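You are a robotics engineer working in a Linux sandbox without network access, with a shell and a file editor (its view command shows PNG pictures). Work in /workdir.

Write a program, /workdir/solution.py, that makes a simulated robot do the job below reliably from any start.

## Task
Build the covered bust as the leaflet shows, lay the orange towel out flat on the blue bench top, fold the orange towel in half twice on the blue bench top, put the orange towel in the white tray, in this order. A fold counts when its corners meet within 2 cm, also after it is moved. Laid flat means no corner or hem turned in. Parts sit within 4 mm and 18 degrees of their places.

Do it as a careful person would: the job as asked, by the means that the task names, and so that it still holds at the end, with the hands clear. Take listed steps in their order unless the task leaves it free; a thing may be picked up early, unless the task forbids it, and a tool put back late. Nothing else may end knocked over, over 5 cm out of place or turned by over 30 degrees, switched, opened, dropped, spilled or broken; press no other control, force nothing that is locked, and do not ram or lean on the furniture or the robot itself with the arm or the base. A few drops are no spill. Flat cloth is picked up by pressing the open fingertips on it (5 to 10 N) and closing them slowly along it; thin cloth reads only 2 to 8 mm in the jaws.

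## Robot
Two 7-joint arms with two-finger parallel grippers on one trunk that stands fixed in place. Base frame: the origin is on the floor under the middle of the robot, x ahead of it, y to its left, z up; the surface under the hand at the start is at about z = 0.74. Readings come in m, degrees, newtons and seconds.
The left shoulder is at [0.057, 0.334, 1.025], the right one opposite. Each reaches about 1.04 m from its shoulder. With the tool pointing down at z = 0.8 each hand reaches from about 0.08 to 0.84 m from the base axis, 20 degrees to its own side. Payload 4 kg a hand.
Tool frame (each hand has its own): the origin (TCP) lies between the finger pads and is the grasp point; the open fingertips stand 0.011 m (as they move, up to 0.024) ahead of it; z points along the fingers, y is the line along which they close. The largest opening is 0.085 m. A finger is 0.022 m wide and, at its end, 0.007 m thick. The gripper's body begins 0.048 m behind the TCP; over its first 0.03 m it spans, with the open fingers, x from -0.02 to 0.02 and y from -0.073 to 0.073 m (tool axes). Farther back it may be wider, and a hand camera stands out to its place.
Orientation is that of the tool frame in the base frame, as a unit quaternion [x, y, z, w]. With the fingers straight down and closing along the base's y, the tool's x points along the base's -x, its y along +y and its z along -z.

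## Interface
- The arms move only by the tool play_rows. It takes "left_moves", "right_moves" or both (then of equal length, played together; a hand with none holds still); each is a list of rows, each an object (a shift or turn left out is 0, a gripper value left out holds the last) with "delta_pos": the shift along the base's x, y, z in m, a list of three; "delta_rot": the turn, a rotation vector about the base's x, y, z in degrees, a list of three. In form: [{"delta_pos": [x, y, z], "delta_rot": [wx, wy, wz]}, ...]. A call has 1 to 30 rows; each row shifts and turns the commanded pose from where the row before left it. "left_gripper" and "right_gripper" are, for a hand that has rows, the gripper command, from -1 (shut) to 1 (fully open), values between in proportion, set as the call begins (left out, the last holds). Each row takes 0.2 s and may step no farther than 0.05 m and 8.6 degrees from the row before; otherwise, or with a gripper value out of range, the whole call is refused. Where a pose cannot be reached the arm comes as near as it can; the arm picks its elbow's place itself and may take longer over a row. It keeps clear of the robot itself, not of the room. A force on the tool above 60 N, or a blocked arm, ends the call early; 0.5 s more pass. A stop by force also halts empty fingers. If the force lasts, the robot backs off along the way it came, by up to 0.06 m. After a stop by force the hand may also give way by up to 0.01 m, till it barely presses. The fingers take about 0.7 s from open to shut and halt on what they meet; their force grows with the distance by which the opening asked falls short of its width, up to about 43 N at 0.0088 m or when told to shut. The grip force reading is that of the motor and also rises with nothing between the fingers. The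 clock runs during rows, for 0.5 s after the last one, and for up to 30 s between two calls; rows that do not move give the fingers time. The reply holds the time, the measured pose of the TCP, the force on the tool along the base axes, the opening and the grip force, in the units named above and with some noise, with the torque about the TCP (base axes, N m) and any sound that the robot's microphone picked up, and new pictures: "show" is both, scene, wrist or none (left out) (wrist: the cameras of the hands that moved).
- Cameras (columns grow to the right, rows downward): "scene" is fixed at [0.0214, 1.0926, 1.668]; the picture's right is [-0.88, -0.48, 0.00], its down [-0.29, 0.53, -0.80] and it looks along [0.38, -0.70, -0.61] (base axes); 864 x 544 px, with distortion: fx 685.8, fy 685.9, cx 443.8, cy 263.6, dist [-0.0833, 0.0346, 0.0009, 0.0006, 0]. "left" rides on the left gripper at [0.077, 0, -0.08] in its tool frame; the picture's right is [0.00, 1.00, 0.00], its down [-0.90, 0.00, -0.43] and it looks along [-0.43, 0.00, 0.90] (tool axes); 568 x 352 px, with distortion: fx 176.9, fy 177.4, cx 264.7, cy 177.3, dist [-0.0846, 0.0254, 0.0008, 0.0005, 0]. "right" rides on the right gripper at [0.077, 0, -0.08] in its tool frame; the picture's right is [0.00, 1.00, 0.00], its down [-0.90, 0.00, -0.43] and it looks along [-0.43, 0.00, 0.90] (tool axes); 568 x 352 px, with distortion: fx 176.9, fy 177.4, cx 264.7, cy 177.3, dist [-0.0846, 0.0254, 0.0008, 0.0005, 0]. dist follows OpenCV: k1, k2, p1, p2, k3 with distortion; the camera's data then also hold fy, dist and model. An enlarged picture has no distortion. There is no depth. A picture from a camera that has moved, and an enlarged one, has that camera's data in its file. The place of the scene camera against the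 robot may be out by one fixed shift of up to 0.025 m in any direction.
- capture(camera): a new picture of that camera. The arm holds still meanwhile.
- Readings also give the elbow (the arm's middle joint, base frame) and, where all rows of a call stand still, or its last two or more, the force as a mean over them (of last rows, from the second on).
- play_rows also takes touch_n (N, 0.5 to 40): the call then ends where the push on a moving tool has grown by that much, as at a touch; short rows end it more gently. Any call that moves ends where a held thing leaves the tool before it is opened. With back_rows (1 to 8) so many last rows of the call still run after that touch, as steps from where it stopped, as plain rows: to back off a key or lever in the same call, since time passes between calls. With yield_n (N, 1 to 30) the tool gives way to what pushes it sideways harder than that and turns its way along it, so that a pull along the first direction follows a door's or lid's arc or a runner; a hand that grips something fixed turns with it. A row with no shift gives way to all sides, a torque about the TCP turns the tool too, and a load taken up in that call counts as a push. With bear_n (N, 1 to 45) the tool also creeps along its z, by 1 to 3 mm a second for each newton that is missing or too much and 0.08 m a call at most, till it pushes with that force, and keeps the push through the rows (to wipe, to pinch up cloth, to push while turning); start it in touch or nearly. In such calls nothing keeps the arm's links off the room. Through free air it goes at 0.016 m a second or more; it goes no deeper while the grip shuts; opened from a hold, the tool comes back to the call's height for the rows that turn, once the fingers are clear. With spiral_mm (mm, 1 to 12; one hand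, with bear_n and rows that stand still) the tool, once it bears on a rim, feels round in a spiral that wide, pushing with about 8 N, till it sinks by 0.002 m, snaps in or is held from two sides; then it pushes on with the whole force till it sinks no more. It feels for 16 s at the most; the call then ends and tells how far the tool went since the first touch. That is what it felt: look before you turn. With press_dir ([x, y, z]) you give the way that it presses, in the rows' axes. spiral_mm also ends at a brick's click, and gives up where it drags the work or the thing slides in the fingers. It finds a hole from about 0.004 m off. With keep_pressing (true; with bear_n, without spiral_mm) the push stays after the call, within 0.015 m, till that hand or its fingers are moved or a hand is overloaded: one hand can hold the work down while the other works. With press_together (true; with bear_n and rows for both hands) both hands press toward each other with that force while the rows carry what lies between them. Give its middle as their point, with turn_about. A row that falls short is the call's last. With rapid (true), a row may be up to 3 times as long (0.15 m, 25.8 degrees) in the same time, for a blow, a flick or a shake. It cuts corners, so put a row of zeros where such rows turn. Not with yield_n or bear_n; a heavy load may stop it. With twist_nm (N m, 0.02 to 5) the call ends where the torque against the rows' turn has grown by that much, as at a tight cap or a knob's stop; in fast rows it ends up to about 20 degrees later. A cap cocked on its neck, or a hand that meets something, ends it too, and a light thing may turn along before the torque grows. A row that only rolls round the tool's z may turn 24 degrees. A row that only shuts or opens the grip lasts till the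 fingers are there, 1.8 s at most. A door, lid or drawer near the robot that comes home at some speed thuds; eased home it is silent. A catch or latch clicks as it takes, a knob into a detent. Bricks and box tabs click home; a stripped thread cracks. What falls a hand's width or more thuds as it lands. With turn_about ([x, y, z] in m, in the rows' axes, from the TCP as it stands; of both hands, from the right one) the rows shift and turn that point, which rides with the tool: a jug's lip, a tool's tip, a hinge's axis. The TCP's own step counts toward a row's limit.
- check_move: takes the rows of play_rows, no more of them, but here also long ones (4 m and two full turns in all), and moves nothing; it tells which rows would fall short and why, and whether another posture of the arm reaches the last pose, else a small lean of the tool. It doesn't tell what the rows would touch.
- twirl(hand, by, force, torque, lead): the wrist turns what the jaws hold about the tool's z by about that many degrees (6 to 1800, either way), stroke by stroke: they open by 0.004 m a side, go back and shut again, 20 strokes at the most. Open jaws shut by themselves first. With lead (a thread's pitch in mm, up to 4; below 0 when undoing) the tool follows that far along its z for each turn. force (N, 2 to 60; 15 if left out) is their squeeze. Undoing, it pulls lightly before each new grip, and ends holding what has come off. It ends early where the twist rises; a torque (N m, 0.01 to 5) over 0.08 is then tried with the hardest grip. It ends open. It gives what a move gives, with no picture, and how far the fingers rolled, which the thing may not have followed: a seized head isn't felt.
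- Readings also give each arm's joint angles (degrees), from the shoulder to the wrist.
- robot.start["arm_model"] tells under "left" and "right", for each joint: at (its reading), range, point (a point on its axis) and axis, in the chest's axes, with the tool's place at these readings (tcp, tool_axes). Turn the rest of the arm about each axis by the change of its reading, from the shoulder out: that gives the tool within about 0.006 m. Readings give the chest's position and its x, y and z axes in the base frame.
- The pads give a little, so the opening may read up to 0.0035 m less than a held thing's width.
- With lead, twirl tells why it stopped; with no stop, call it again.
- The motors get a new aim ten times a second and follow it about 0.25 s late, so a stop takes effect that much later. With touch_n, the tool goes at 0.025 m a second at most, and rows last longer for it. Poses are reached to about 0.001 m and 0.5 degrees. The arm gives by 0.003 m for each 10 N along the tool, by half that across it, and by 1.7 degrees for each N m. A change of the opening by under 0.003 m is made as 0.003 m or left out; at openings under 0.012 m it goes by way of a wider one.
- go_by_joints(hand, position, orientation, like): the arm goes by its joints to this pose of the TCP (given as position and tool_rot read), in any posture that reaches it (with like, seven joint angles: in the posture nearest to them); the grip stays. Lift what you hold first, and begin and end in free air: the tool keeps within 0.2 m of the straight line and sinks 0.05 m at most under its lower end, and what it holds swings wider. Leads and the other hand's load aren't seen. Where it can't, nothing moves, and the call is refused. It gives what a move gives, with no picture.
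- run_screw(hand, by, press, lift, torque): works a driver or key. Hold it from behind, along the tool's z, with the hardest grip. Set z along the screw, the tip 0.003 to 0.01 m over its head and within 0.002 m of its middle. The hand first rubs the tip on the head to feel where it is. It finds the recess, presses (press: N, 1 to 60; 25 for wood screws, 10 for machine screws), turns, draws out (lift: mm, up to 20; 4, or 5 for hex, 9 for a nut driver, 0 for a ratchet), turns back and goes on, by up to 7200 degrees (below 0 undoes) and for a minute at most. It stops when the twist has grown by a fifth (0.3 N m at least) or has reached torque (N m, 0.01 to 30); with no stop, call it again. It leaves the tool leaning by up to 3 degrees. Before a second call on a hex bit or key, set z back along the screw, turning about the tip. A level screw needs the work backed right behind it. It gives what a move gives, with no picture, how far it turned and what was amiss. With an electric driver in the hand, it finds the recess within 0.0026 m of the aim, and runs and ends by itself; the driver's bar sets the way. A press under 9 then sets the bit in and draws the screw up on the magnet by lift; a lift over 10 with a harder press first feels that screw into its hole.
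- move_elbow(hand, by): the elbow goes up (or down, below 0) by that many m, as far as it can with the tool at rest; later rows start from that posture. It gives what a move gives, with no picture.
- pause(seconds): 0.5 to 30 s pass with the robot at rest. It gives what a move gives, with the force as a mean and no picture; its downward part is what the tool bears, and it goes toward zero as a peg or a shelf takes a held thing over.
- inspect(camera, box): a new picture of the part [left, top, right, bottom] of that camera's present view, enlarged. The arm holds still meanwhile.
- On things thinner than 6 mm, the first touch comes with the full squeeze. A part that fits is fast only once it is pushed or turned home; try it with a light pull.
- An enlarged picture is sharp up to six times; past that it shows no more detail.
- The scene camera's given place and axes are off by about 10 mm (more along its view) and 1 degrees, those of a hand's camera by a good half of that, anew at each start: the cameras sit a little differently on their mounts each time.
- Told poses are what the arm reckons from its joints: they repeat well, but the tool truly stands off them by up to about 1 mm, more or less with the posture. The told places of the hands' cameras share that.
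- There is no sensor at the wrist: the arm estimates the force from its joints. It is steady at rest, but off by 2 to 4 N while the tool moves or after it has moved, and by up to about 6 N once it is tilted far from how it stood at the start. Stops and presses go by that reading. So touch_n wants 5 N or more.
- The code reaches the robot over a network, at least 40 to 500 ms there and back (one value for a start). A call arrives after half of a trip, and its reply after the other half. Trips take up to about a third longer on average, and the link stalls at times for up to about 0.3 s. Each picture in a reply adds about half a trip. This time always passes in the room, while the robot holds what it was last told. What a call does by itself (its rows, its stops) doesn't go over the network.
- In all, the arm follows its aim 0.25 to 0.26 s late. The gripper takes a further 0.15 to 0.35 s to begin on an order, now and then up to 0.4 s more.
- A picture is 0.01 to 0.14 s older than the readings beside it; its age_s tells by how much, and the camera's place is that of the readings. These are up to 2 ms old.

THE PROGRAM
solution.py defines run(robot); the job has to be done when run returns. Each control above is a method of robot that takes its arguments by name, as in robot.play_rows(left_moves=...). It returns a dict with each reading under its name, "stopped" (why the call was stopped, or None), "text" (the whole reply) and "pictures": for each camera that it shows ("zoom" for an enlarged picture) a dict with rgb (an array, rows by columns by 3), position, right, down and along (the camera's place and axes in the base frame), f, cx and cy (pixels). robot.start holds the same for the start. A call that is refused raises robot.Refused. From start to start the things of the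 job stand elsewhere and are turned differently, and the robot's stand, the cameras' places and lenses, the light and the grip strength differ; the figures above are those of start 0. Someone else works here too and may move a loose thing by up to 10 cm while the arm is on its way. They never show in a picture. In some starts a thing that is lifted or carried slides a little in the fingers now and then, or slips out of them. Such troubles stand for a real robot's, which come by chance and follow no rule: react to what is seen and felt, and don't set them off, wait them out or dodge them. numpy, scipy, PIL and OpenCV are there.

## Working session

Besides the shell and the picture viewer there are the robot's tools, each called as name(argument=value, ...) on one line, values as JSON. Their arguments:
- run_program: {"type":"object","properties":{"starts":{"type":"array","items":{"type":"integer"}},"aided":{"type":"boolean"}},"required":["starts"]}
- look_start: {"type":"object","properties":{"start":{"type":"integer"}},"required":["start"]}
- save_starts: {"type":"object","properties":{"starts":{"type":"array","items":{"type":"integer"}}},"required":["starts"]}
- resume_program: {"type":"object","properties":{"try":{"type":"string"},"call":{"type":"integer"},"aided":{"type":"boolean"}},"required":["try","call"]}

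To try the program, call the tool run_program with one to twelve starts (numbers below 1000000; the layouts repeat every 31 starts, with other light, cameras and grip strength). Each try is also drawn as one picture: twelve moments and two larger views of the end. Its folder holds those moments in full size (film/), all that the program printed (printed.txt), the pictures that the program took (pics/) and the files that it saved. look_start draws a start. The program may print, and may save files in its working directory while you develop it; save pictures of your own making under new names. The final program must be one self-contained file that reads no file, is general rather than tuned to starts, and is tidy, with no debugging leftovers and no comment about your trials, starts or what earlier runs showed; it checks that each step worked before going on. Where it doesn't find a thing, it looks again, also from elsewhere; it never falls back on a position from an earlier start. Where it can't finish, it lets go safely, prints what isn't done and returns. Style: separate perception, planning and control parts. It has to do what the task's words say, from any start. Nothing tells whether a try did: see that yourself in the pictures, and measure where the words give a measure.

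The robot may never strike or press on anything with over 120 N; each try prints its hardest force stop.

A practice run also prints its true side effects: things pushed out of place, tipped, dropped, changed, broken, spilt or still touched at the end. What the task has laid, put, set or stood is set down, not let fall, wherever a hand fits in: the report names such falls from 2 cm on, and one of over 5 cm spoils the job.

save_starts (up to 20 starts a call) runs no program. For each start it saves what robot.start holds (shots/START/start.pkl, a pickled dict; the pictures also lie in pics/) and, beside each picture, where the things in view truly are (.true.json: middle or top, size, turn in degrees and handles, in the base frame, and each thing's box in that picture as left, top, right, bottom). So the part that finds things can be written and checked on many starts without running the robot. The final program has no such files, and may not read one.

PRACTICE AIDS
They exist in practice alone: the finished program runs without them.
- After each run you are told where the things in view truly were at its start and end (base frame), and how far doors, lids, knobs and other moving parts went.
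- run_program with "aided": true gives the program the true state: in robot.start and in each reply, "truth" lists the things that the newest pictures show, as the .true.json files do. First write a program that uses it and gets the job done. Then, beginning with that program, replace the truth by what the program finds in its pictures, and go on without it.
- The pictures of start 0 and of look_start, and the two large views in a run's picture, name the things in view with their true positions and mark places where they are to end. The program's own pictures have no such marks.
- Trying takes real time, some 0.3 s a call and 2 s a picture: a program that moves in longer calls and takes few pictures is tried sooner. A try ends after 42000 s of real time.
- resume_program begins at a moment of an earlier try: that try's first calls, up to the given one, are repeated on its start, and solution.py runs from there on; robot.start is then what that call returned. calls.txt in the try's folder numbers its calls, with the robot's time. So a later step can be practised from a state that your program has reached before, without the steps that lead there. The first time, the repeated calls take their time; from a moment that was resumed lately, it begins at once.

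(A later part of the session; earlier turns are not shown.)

```bash
cd /workdir; wc -l src/*
```

```text
    71 src/00_head.py
   147 src/10_camera.py
   217 src/20_things.py
   115 src/25_bench.py
   180 src/30_cloth.py
   236 src/40_plan.py
   381 src/45_cloth_plan.py
   183 src/50_control.py
    82 src/55_work.py
   248 src/60_bust.py
   328 src/70_towel.py
    26 src/80_run.py
  2214 total
```

```bash
cd /workdir; cat src/70_towel.py
```

```text
# ======================================================================================
# Job: the towel
# ======================================================================================

STEPS = 60


class Towel:
    """Lays the towel out flat, folds it twice and puts it in the tray."""

    def __init__(self, place):
        self.place, self.arms = place, place.arms
        edge = self.view_from_above(np.array([place.plan.rough_front() + 0.04, 0.05]))
        self.site = find_site(place.plan.front_edge(edge), place.obstacles())
        self.near = np.array([self.site.front + 0.22, self.site.middle])
        self.creases = None  # once the towel is folded twice: the ways from its middle to the first and the second crease
        self.held_side, self.dragged, self.missed, self.poor_lays = None, set(), [], 0
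        debug(f'site {self.site[:2]}')

    def fold_and_stow(self):
        """Look, and make the move that the towel is ready for. Where a fold has gone wrong, it is laid out anew."""
        for _ in range(STEPS):
            cloth = self.see()
            if self.creases is not None and cloth.lies_quartered(self.creases):
                debug('QUARTERED')
                if self.place.plan.tray_holds(cloth.outline):
                    return
                self.stow(cloth)
            elif not (cloth.lies_flat() and self.fold(cloth)):
                self.spread(cloth)
        raise Trouble("the towel did not come to lie as it should")

    def view_from_above(self, spot, distance=0.45, hand=None):
        """A view straight down on the spot. Unless the hand for it is given, the other one goes out of the way."""
        arms, target, paths = self.arms, at_height(spot, 0), {}
        movers, hand = [hand] if hand else SIDE, hand or ("left" if spot[1] > 0 else "right")
        outward = unit((target - SHOULDER[hand])[:2])
        goals = [viewpoint(target, np.r_[SIDE[hand] * 180, [10, 0] + lean * outward], distance, 10) for lean in range(0, 45, 5)]
        goal = next((goal for goal in goals if reachable(hand, *goal)), goals[-1])
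        for mover in movers:
            position, attitude = arms.waypoint(mover)
            paths[mover] = [leaned_to_reach(mover, np.r_[position[:2], max(position[2], 1.0)], attitude),
                            goal if mover == hand else HOME[mover]]
        arms.follow(paths, opening=FULL_OPENING, rest=1)
        return arms.look(hand, target, 0.48 * distance)

    def see(self):
        """The towel as it lies now."""
        height = 0.002 + 0.005 * (self.creases is not None) + 0.004 * self.place.plan.tray_holds(self.near)
        for distance in (0.45, 0.45, 0.55, 0.45):
            view = self.view_from_above(self.near, distance)
            cloth = Cloth(view, self.near, height)
            debug_view(view, cloth)
            if cloth.area > 0.006:
                self.near = (cloth.outline.min(axis=0) + cloth.outline.max(axis=0)) / 2
                if cloth.whole:
                    return cloth
            else:
                self.place.survey(SURVEY[:3])
                if self.place.plan.towel.any():
                    self.near = np.median(self.place.plan.grid.spots(self.place.plan.towel), axis=0)
        if cloth.area <= 0.006:
            raise Trouble("the towel was not found")
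        return cloth

    def holding(self, hands):
        return all(0.0008 < self.arms.width(hand) < 0.02 for hand in hands)

    def come_down(self, cloth, holds):
        """Bring the open fingers to the cloth. False, with the hands still clear, if it has been moved meanwhile."""
        arms, paths = self.arms, approaches(holds)
        hand, (pinch, _) = next(iter(holds.items()))
        arms.make_way(paths)
        if not arms.follow({hand: path[:2] for hand, path in paths.items()}, opening=pinch.opening, rest=1):
            debug('hover short')
            arms.go_home()
            return False
        if not cloth.still_at(arms.look(hand, at_height(pinch.spot, 0), 0.06), pinch.spot):
            debug('towel moved')
            return False
        return arms.follow({hand: path[2:] for hand, path in paths.items()}, step=0.014)

    def take(self, cloth, holds):
        """Pinch the towel. False, with the hands clear again, if they did not catch it."""
        arms, pinches = self.arms, {hand: pinch for hand, (pinch, _) in holds.items()}
        if not self.come_down(cloth, holds):
            self.missed += [pinch.spot for pinch in pinches.values()]
            return False
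        arms.pinch(pinches)
        debug(f'pinched {[(hand, holds[hand][1][1], round(1000 * arms.width(hand), 1)) for hand in holds]}')
        empty = [pinch.spot for hand, pinch in pinches.items() if arms.width(hand) <= 0.0014]
        if empty:
            self.missed += empty
            arms.unpinch(holds, next(iter(pinches.values())).opening)
        return not empty

    def worth_trying(self, pinch, tries=1):
        return on_the_bench(pinch, self.site) and sum(np.linalg.norm(pinch.spot - spot) < 0.012 for spot in self.missed) < tries

    def take_by_faces(self, slant, thickness):
        """Scoop up the overhanging towel and close the right hand on it. False, with the hand clear, if it caught too little."""
        arms, path = self.arms, edge_approach(slant)
        if arms.follow({"right": path[:3]}, opening=EDGE_OPENING):
            arms.follow({"right": path[3:]}, step=0.012, touch_n=8)
        debug(f'under {1000 * (arms.position("right") - path[-1][0])}')
        if np.linalg.norm(arms.position("right") - path[-1][0]) < 0.006:
            for back, height, opening in ((-0.001, -0.013, 0.043), (0.001, -0.006, 0.027), (0.001, 0, 0.012), (0, 0.002, 0)):
                arms.go("right", *pad_at(backed_off(slant, back), height, opening), step=0.008, opening=opening,
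                        rest=1 if opening else 3)
            debug(f'by faces {1000 * arms.width("right"):.1f}')
            debug_shot('faces', 'right')
            if arms.width("right") > thickness:
                return True
            arms.go("right", *path[-1], step=0.008, opening=EDGE_OPENING, rest=3)
        if arms.position("right")[2] < BENCH_Z + 0.1:
            arms.follow({"right": path[-2::-1]}, step=0.02)
        return False

    def slip_out(self, slant):
        """Open the right hand a little and draw its lower finger out from between the towel's layers."""
        opening = 0.012
        self.arms.go("right", *pad_at(slant, 0.015, opening), step=0.005, opening=opening, rest=2)
        self.arms.follow({"right": [pad_at(backed_off(slant, back), height, opening)
                                    for back, height in ((0.025, 0.019), (0.036, 0.035), (0.04, 0.085))]}, step=0.008)

    def let_go(self, hands, outward=(0, 0), stroke=0.012):
        """Open so that the inner fingers stay, stroke the pinched fold outward as far as there is room, and rise."""
        arms, opening, outward = self.arms, 0.024, np.array(outward)
        starts = {hand: arms.waypoint(hand) for hand in hands}
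        stroke = next((length for length in np.arange(stroke, 0, -0.004) if all(
            clearance(shifted(start, length * outward), hand_balls(opening), self.site.columns) > 0.005 for start in starts.values())), 0)
        arms.follow({hand: [shifted(start, min(opening / 2, stroke) * outward)] for hand, start in starts.items()},
                    step=0.008, opening=opening, rest=2)
        arms.follow({hand: [raised(shifted(start, stroke * outward), by) for by in (0, 0.06)] for hand, start in starts.items()},
                    step=0.009)

    def laid_anew(self, near, held_side=None):
        self.near, self.held_side, self.dragged, self.missed = near, held_side, set(), []

    def trail(self, hand, middle):
        """Hang the towel from the hand and lay it across the bench. The other hand goes out of the way first."""
        arms = self.arms
        paths = {hand: trailing_path(hand, arms.waypoint(hand), middle, self.site)}
        arms.make_way(paths)
        done = arms.follow(paths, step=0.022, turn=6)
        debug(f'trailed {hand} {done} {arms.width(hand)}')
        self.laid_anew(arms.position(hand)[:2] - [0, SIDE[hand] * 0.2 * done])
        self.let_go([hand], (0, SIDE[hand]), STROKE)

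    def give_up_hold(self):
        """Lay down whatever the hands still hold."""
        holder = max(SIDE, key=lambda hand: self.holding([hand]))
        debug(f'give up {[self.arms.width(hand) for hand in SIDE]}')
        if self.holding([holder]):
            self.arms.grip(SIDE.keys() - {holder}, PINCH_OPENING, rest=3)
            self.trail(holder, self.arms.position(holder)[:2])

    def stretch(self):
        """Draw the hands apart until the cloth between them is taut. Returns the span just short of that."""
        arms, step = self.arms, 0.008
        arms.grip(SIDE, 0, rest=3)
        slack = arms.tension()
        while self.holding(SIDE):
            span = np.linalg.norm(arms.position("left") - arms.position("right"))
            if span > 1.04 * TOWEL_LENGTH or arms.tension() - slack > 5:
                debug(f'stretched {span:.3f}')
                return span - step
            arms.follow({hand: [shifted(arms.waypoint(hand), [0, side * step / 2])] for hand, side in SIDE.items()}, rest=2)
        return np.inf

    def lay(self, span, inward, short):
        """Lay the sheet that hangs between the hands, with its long side across the bench."""
        arms, site = self.arms, self.site
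        paths, outward, held_side = forward_paths(site, span, arms.yaw), (1, 0), 2
        for sideways, way in sideways_paths(site, span, arms.yaw, inward) if short and span < 0.8 * TOWEL_LENGTH else ():
            if arms.can_follow(sideways):
                paths, outward, held_side = sideways, (0, way), 2 + way
                break
        arms.follow(paths, step=0.022, turn=6)
        down = all(arms.position(hand)[2] < BENCH_Z + 0.07 and arms.position(hand)[0] > site.front for hand in SIDE)
        debug(f'laid inward {inward} outward {outward} {down}')
        if down:
            self.let_go(SIDE, outward, STROKE)
            self.laid_anew(np.array([site.front + 0.18, site.middle]), held_side)
        return down

    def lay_by_hem(self, cloth, pinches, short):
        """Take the towel at both ends of a hem and lay it. False if the arms cannot do that."""
        arms = self.arms
        for holds, paths in islice(two_hand_holds(pinches, self.site), 20):
            if arms.can_follow({hand: path[::3] + paths[hand] for hand, path in approaches(holds).items()}):
                break
        else:
            return False
        if self.take(cloth, holds):
            span = self.stretch() if arms.follow(paths, step=0.025, turn=6) else np.inf
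            pinch, (_, attitude) = holds["left"]
            if not (span < TOWEL_LENGTH and self.lay(span, turned(pinch.inward, arms.yaw["left"] - attitude[0]), short)):
                self.give_up_hold()
        return True

    def lay_by_corner(self, cloth):
        """Hang the towel from one hand and lay it, so that its corners come to show."""
        pinches = [(worth, pinch) for worth, pinch in lone_pinches(cloth) if self.worth_trying(pinch)]
        for holds in one_hand_holds(pinches, self.site)[:12]:
            if self.arms.can_follow(approaches(holds)):
                if self.take(cloth, holds):
                    self.trail(*holds, cloth.middle)
                return

    def smooth(self, cloth):
        """Drag the open towel so that a hem or corner that lies under it rolls out. False if no such drag is left."""
        side, drags = smoothing_drag(cloth, self.site, self.held_side, self.dragged) or (None, None)
        if side is None or len(self.dragged) >= 2:
            return False
        holds = {hand: (Pinch(start[0][:2], opening=0.012), start) for hand, (start, _) in drags.items()}
        self.dragged.add(side)
        if self.come_down(cloth, holds):
            self.arms.drag({hand: (shift, 0) for hand, (_, shift) in drags.items()}, 0.012, 5)
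            debug(f'dragged from side {side} {[1000 * shift for _, shift in drags.values()]}')
        return True

    def spread(self, cloth):
        """One move toward a flat towel: tidy it if it lies open, else lay it by a hem whose ends show, or by a corner."""
        if cloth.lies_open() and cloth.quadrilateral[1] < 0.018 and self.smooth(cloth):
            return
        self.poor_lays = 0 if cloth.lies_open() else self.poor_lays + 1
        pairs = [pair for pair in (long_side_pinches if cloth.lies_open() else hem_pinches)(cloth)
                 if pair[0] > 0.15 and all(map(self.worth_trying, pair[1]))]
        pairs.sort(key=lambda pair: 0.5 * (pair[1][0].spot[0] + pair[1][1].spot[0]) - pair[0])
        debug(f'pairs {[(round(float(odds), 2), np.round(1000 * np.r_[p[0].spot, p[1].spot]).astype(int).tolist(), int(s)) for odds, p, s in pairs[:2]]}')
        if self.poor_lays > 3 or self.creases is not None or not any(self.lay_by_hem(cloth, *pair[1:]) for pair in pairs):
            self.lay_by_corner(cloth)
            self.poor_lays = 0
        self.creases = None

    def fold(self, cloth):
        """One try at both folds. False if the towel lies where the hands cannot make them."""
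        arms, site = self.arms, folding_site(self.site, self.place.plan.tray)
        holds, paths = first_fold(cloth, site)
        if not (workable({hand: path[2:] for hand, path in approaches(holds).items()}, site)
                and all(self.worth_trying(pinch, 2) for pinch, _ in holds.values())):
            debug('fold not workable')
            return False
        debug('FOLD 1')
        if not self.take(cloth, holds):
            return True
        debug_shot('F1pinch', *SIDE)
        debug_lift(paths)
        if not (arms.follow({hand: path[:3] for hand, path in paths.items()}, step=0.02, turn=6, rest=2)
                and arms.follow({hand: path[3:] for hand, path in paths.items()}, step=0.015)):
            self.give_up_hold()
            return True
        self.let_go(["right"], (1, 0))
        self.laid_anew(np.array([site.front + 0.05, site.middle - 0.02]))
        if not self.fold_over(site):
            arms.go("right", *HOME["right"])
            arms.shift("left", [0.06, 0, 0], step=0.015)
            self.let_go(["left"], (1, 0))
        return True

    def fold_over(self, site):
        """Turn the left half of the halved towel, whose crease the left hand still holds. False if that is not begun."""
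        arms = self.arms
        for _ in range(4):
            view = self.view_from_above(self.near, 0.42, "right")
            strip = Cloth(view, self.near, 0.003)
            debug_view(view, strip)
            if not (self.holding(["left"]) and strip.lies_halved()):
                return False
            start, end, paths = second_fold(strip, arms.waypoint("left"), site)
            excess = site.front - OVERHANG - strip.nearest_x(start.spot[1])
            debug(f'HALVED excess {1000 * excess:.0f} {1000 * strip.tips[:2].ravel()}')
            if excess < -0.008:
                return False
            if excess > 0.005:
                arms.shift("left", [excess, 0, 0], step=0.01)
            elif self.take_by_faces(start, TWO_LAYERS):
                debug('FOLD 2')
                if not arms.follow(paths, step=0.015, turn=6):
                    arms.follow({hand: path[-1:] for hand, path in paths.items()}, step=0.015, turn=6)
                debug(f'flipped {tw()}')
                self.let_go(["left"], strip.box.axes[0])
                debug(f'left off {tw()}')
                arms.follow({"left": [raised(arms.waypoint("left"), 0.1), (HOME["left"][0], [arms.yaw["left"]])]})
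                self.slip_out(end)
                self.near, self.creases = end.spot + [0.06, 0.07], strip.box.axes
                return True
        return False

    def stow(self, packet):
        """One move toward the tray: slide the folded towel to overhang the bench's edge, or take it from there."""
        arms, plan = self.arms, self.place.plan
        site = folding_site(self.site, plan.tray)
        if plan.tray_holds(packet.middle):
            self.find_tray()
            slide = slide_to(packet, self.place.plan.tray[:2], 0, site)
        else:
            slide = slide_to_edge(packet, self.creases[1], site)
        if slide is not None:
            press, shift, turn = slide
            debug(f'SLIDE {1000 * shift} {turn:.0f}')
            if self.come_down(packet, {"right": (Pinch(press[0][:2], opening=0.06), press)}):
                arms.drag({"right": (shift, turn)}, 0.06, 9)
                self.near, self.creases = arms.position("right")[:2], turned(self.creases, turn)
            return
        self.find_tray()
        tray = self.place.plan.tray
        start, path = stowing(packet, tray, site)
        debug('STOW')
        if self.take_by_faces(start, FOUR_LAYERS):
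            if arms.follow({"right": path}, step=0.015, turn=6):
                self.let_go(["right"], direction(tray[2]), STROKE)
            else:
                arms.set_down()
            self.near, self.creases = tray[:2], self.creases * [-1, 1]
            arms.go_home()

    def find_tray(self):
        plan = self.place.plan
        if plan.tray is None or not plan.find_tray([self.view_from_above(plan.tray[:2])], 0.03):
            debug('tray not seen')
            self.place.survey()
        if self.place.plan.tray is None:
            raise Trouble("the tray was not found")
        debug(f'tray {self.place.plan.tray * [1000, 1000, 1]} {TRUTH["white tray"]["centre"]}')
        self.site = find_site(self.site.front, self.place.obstacles())
```

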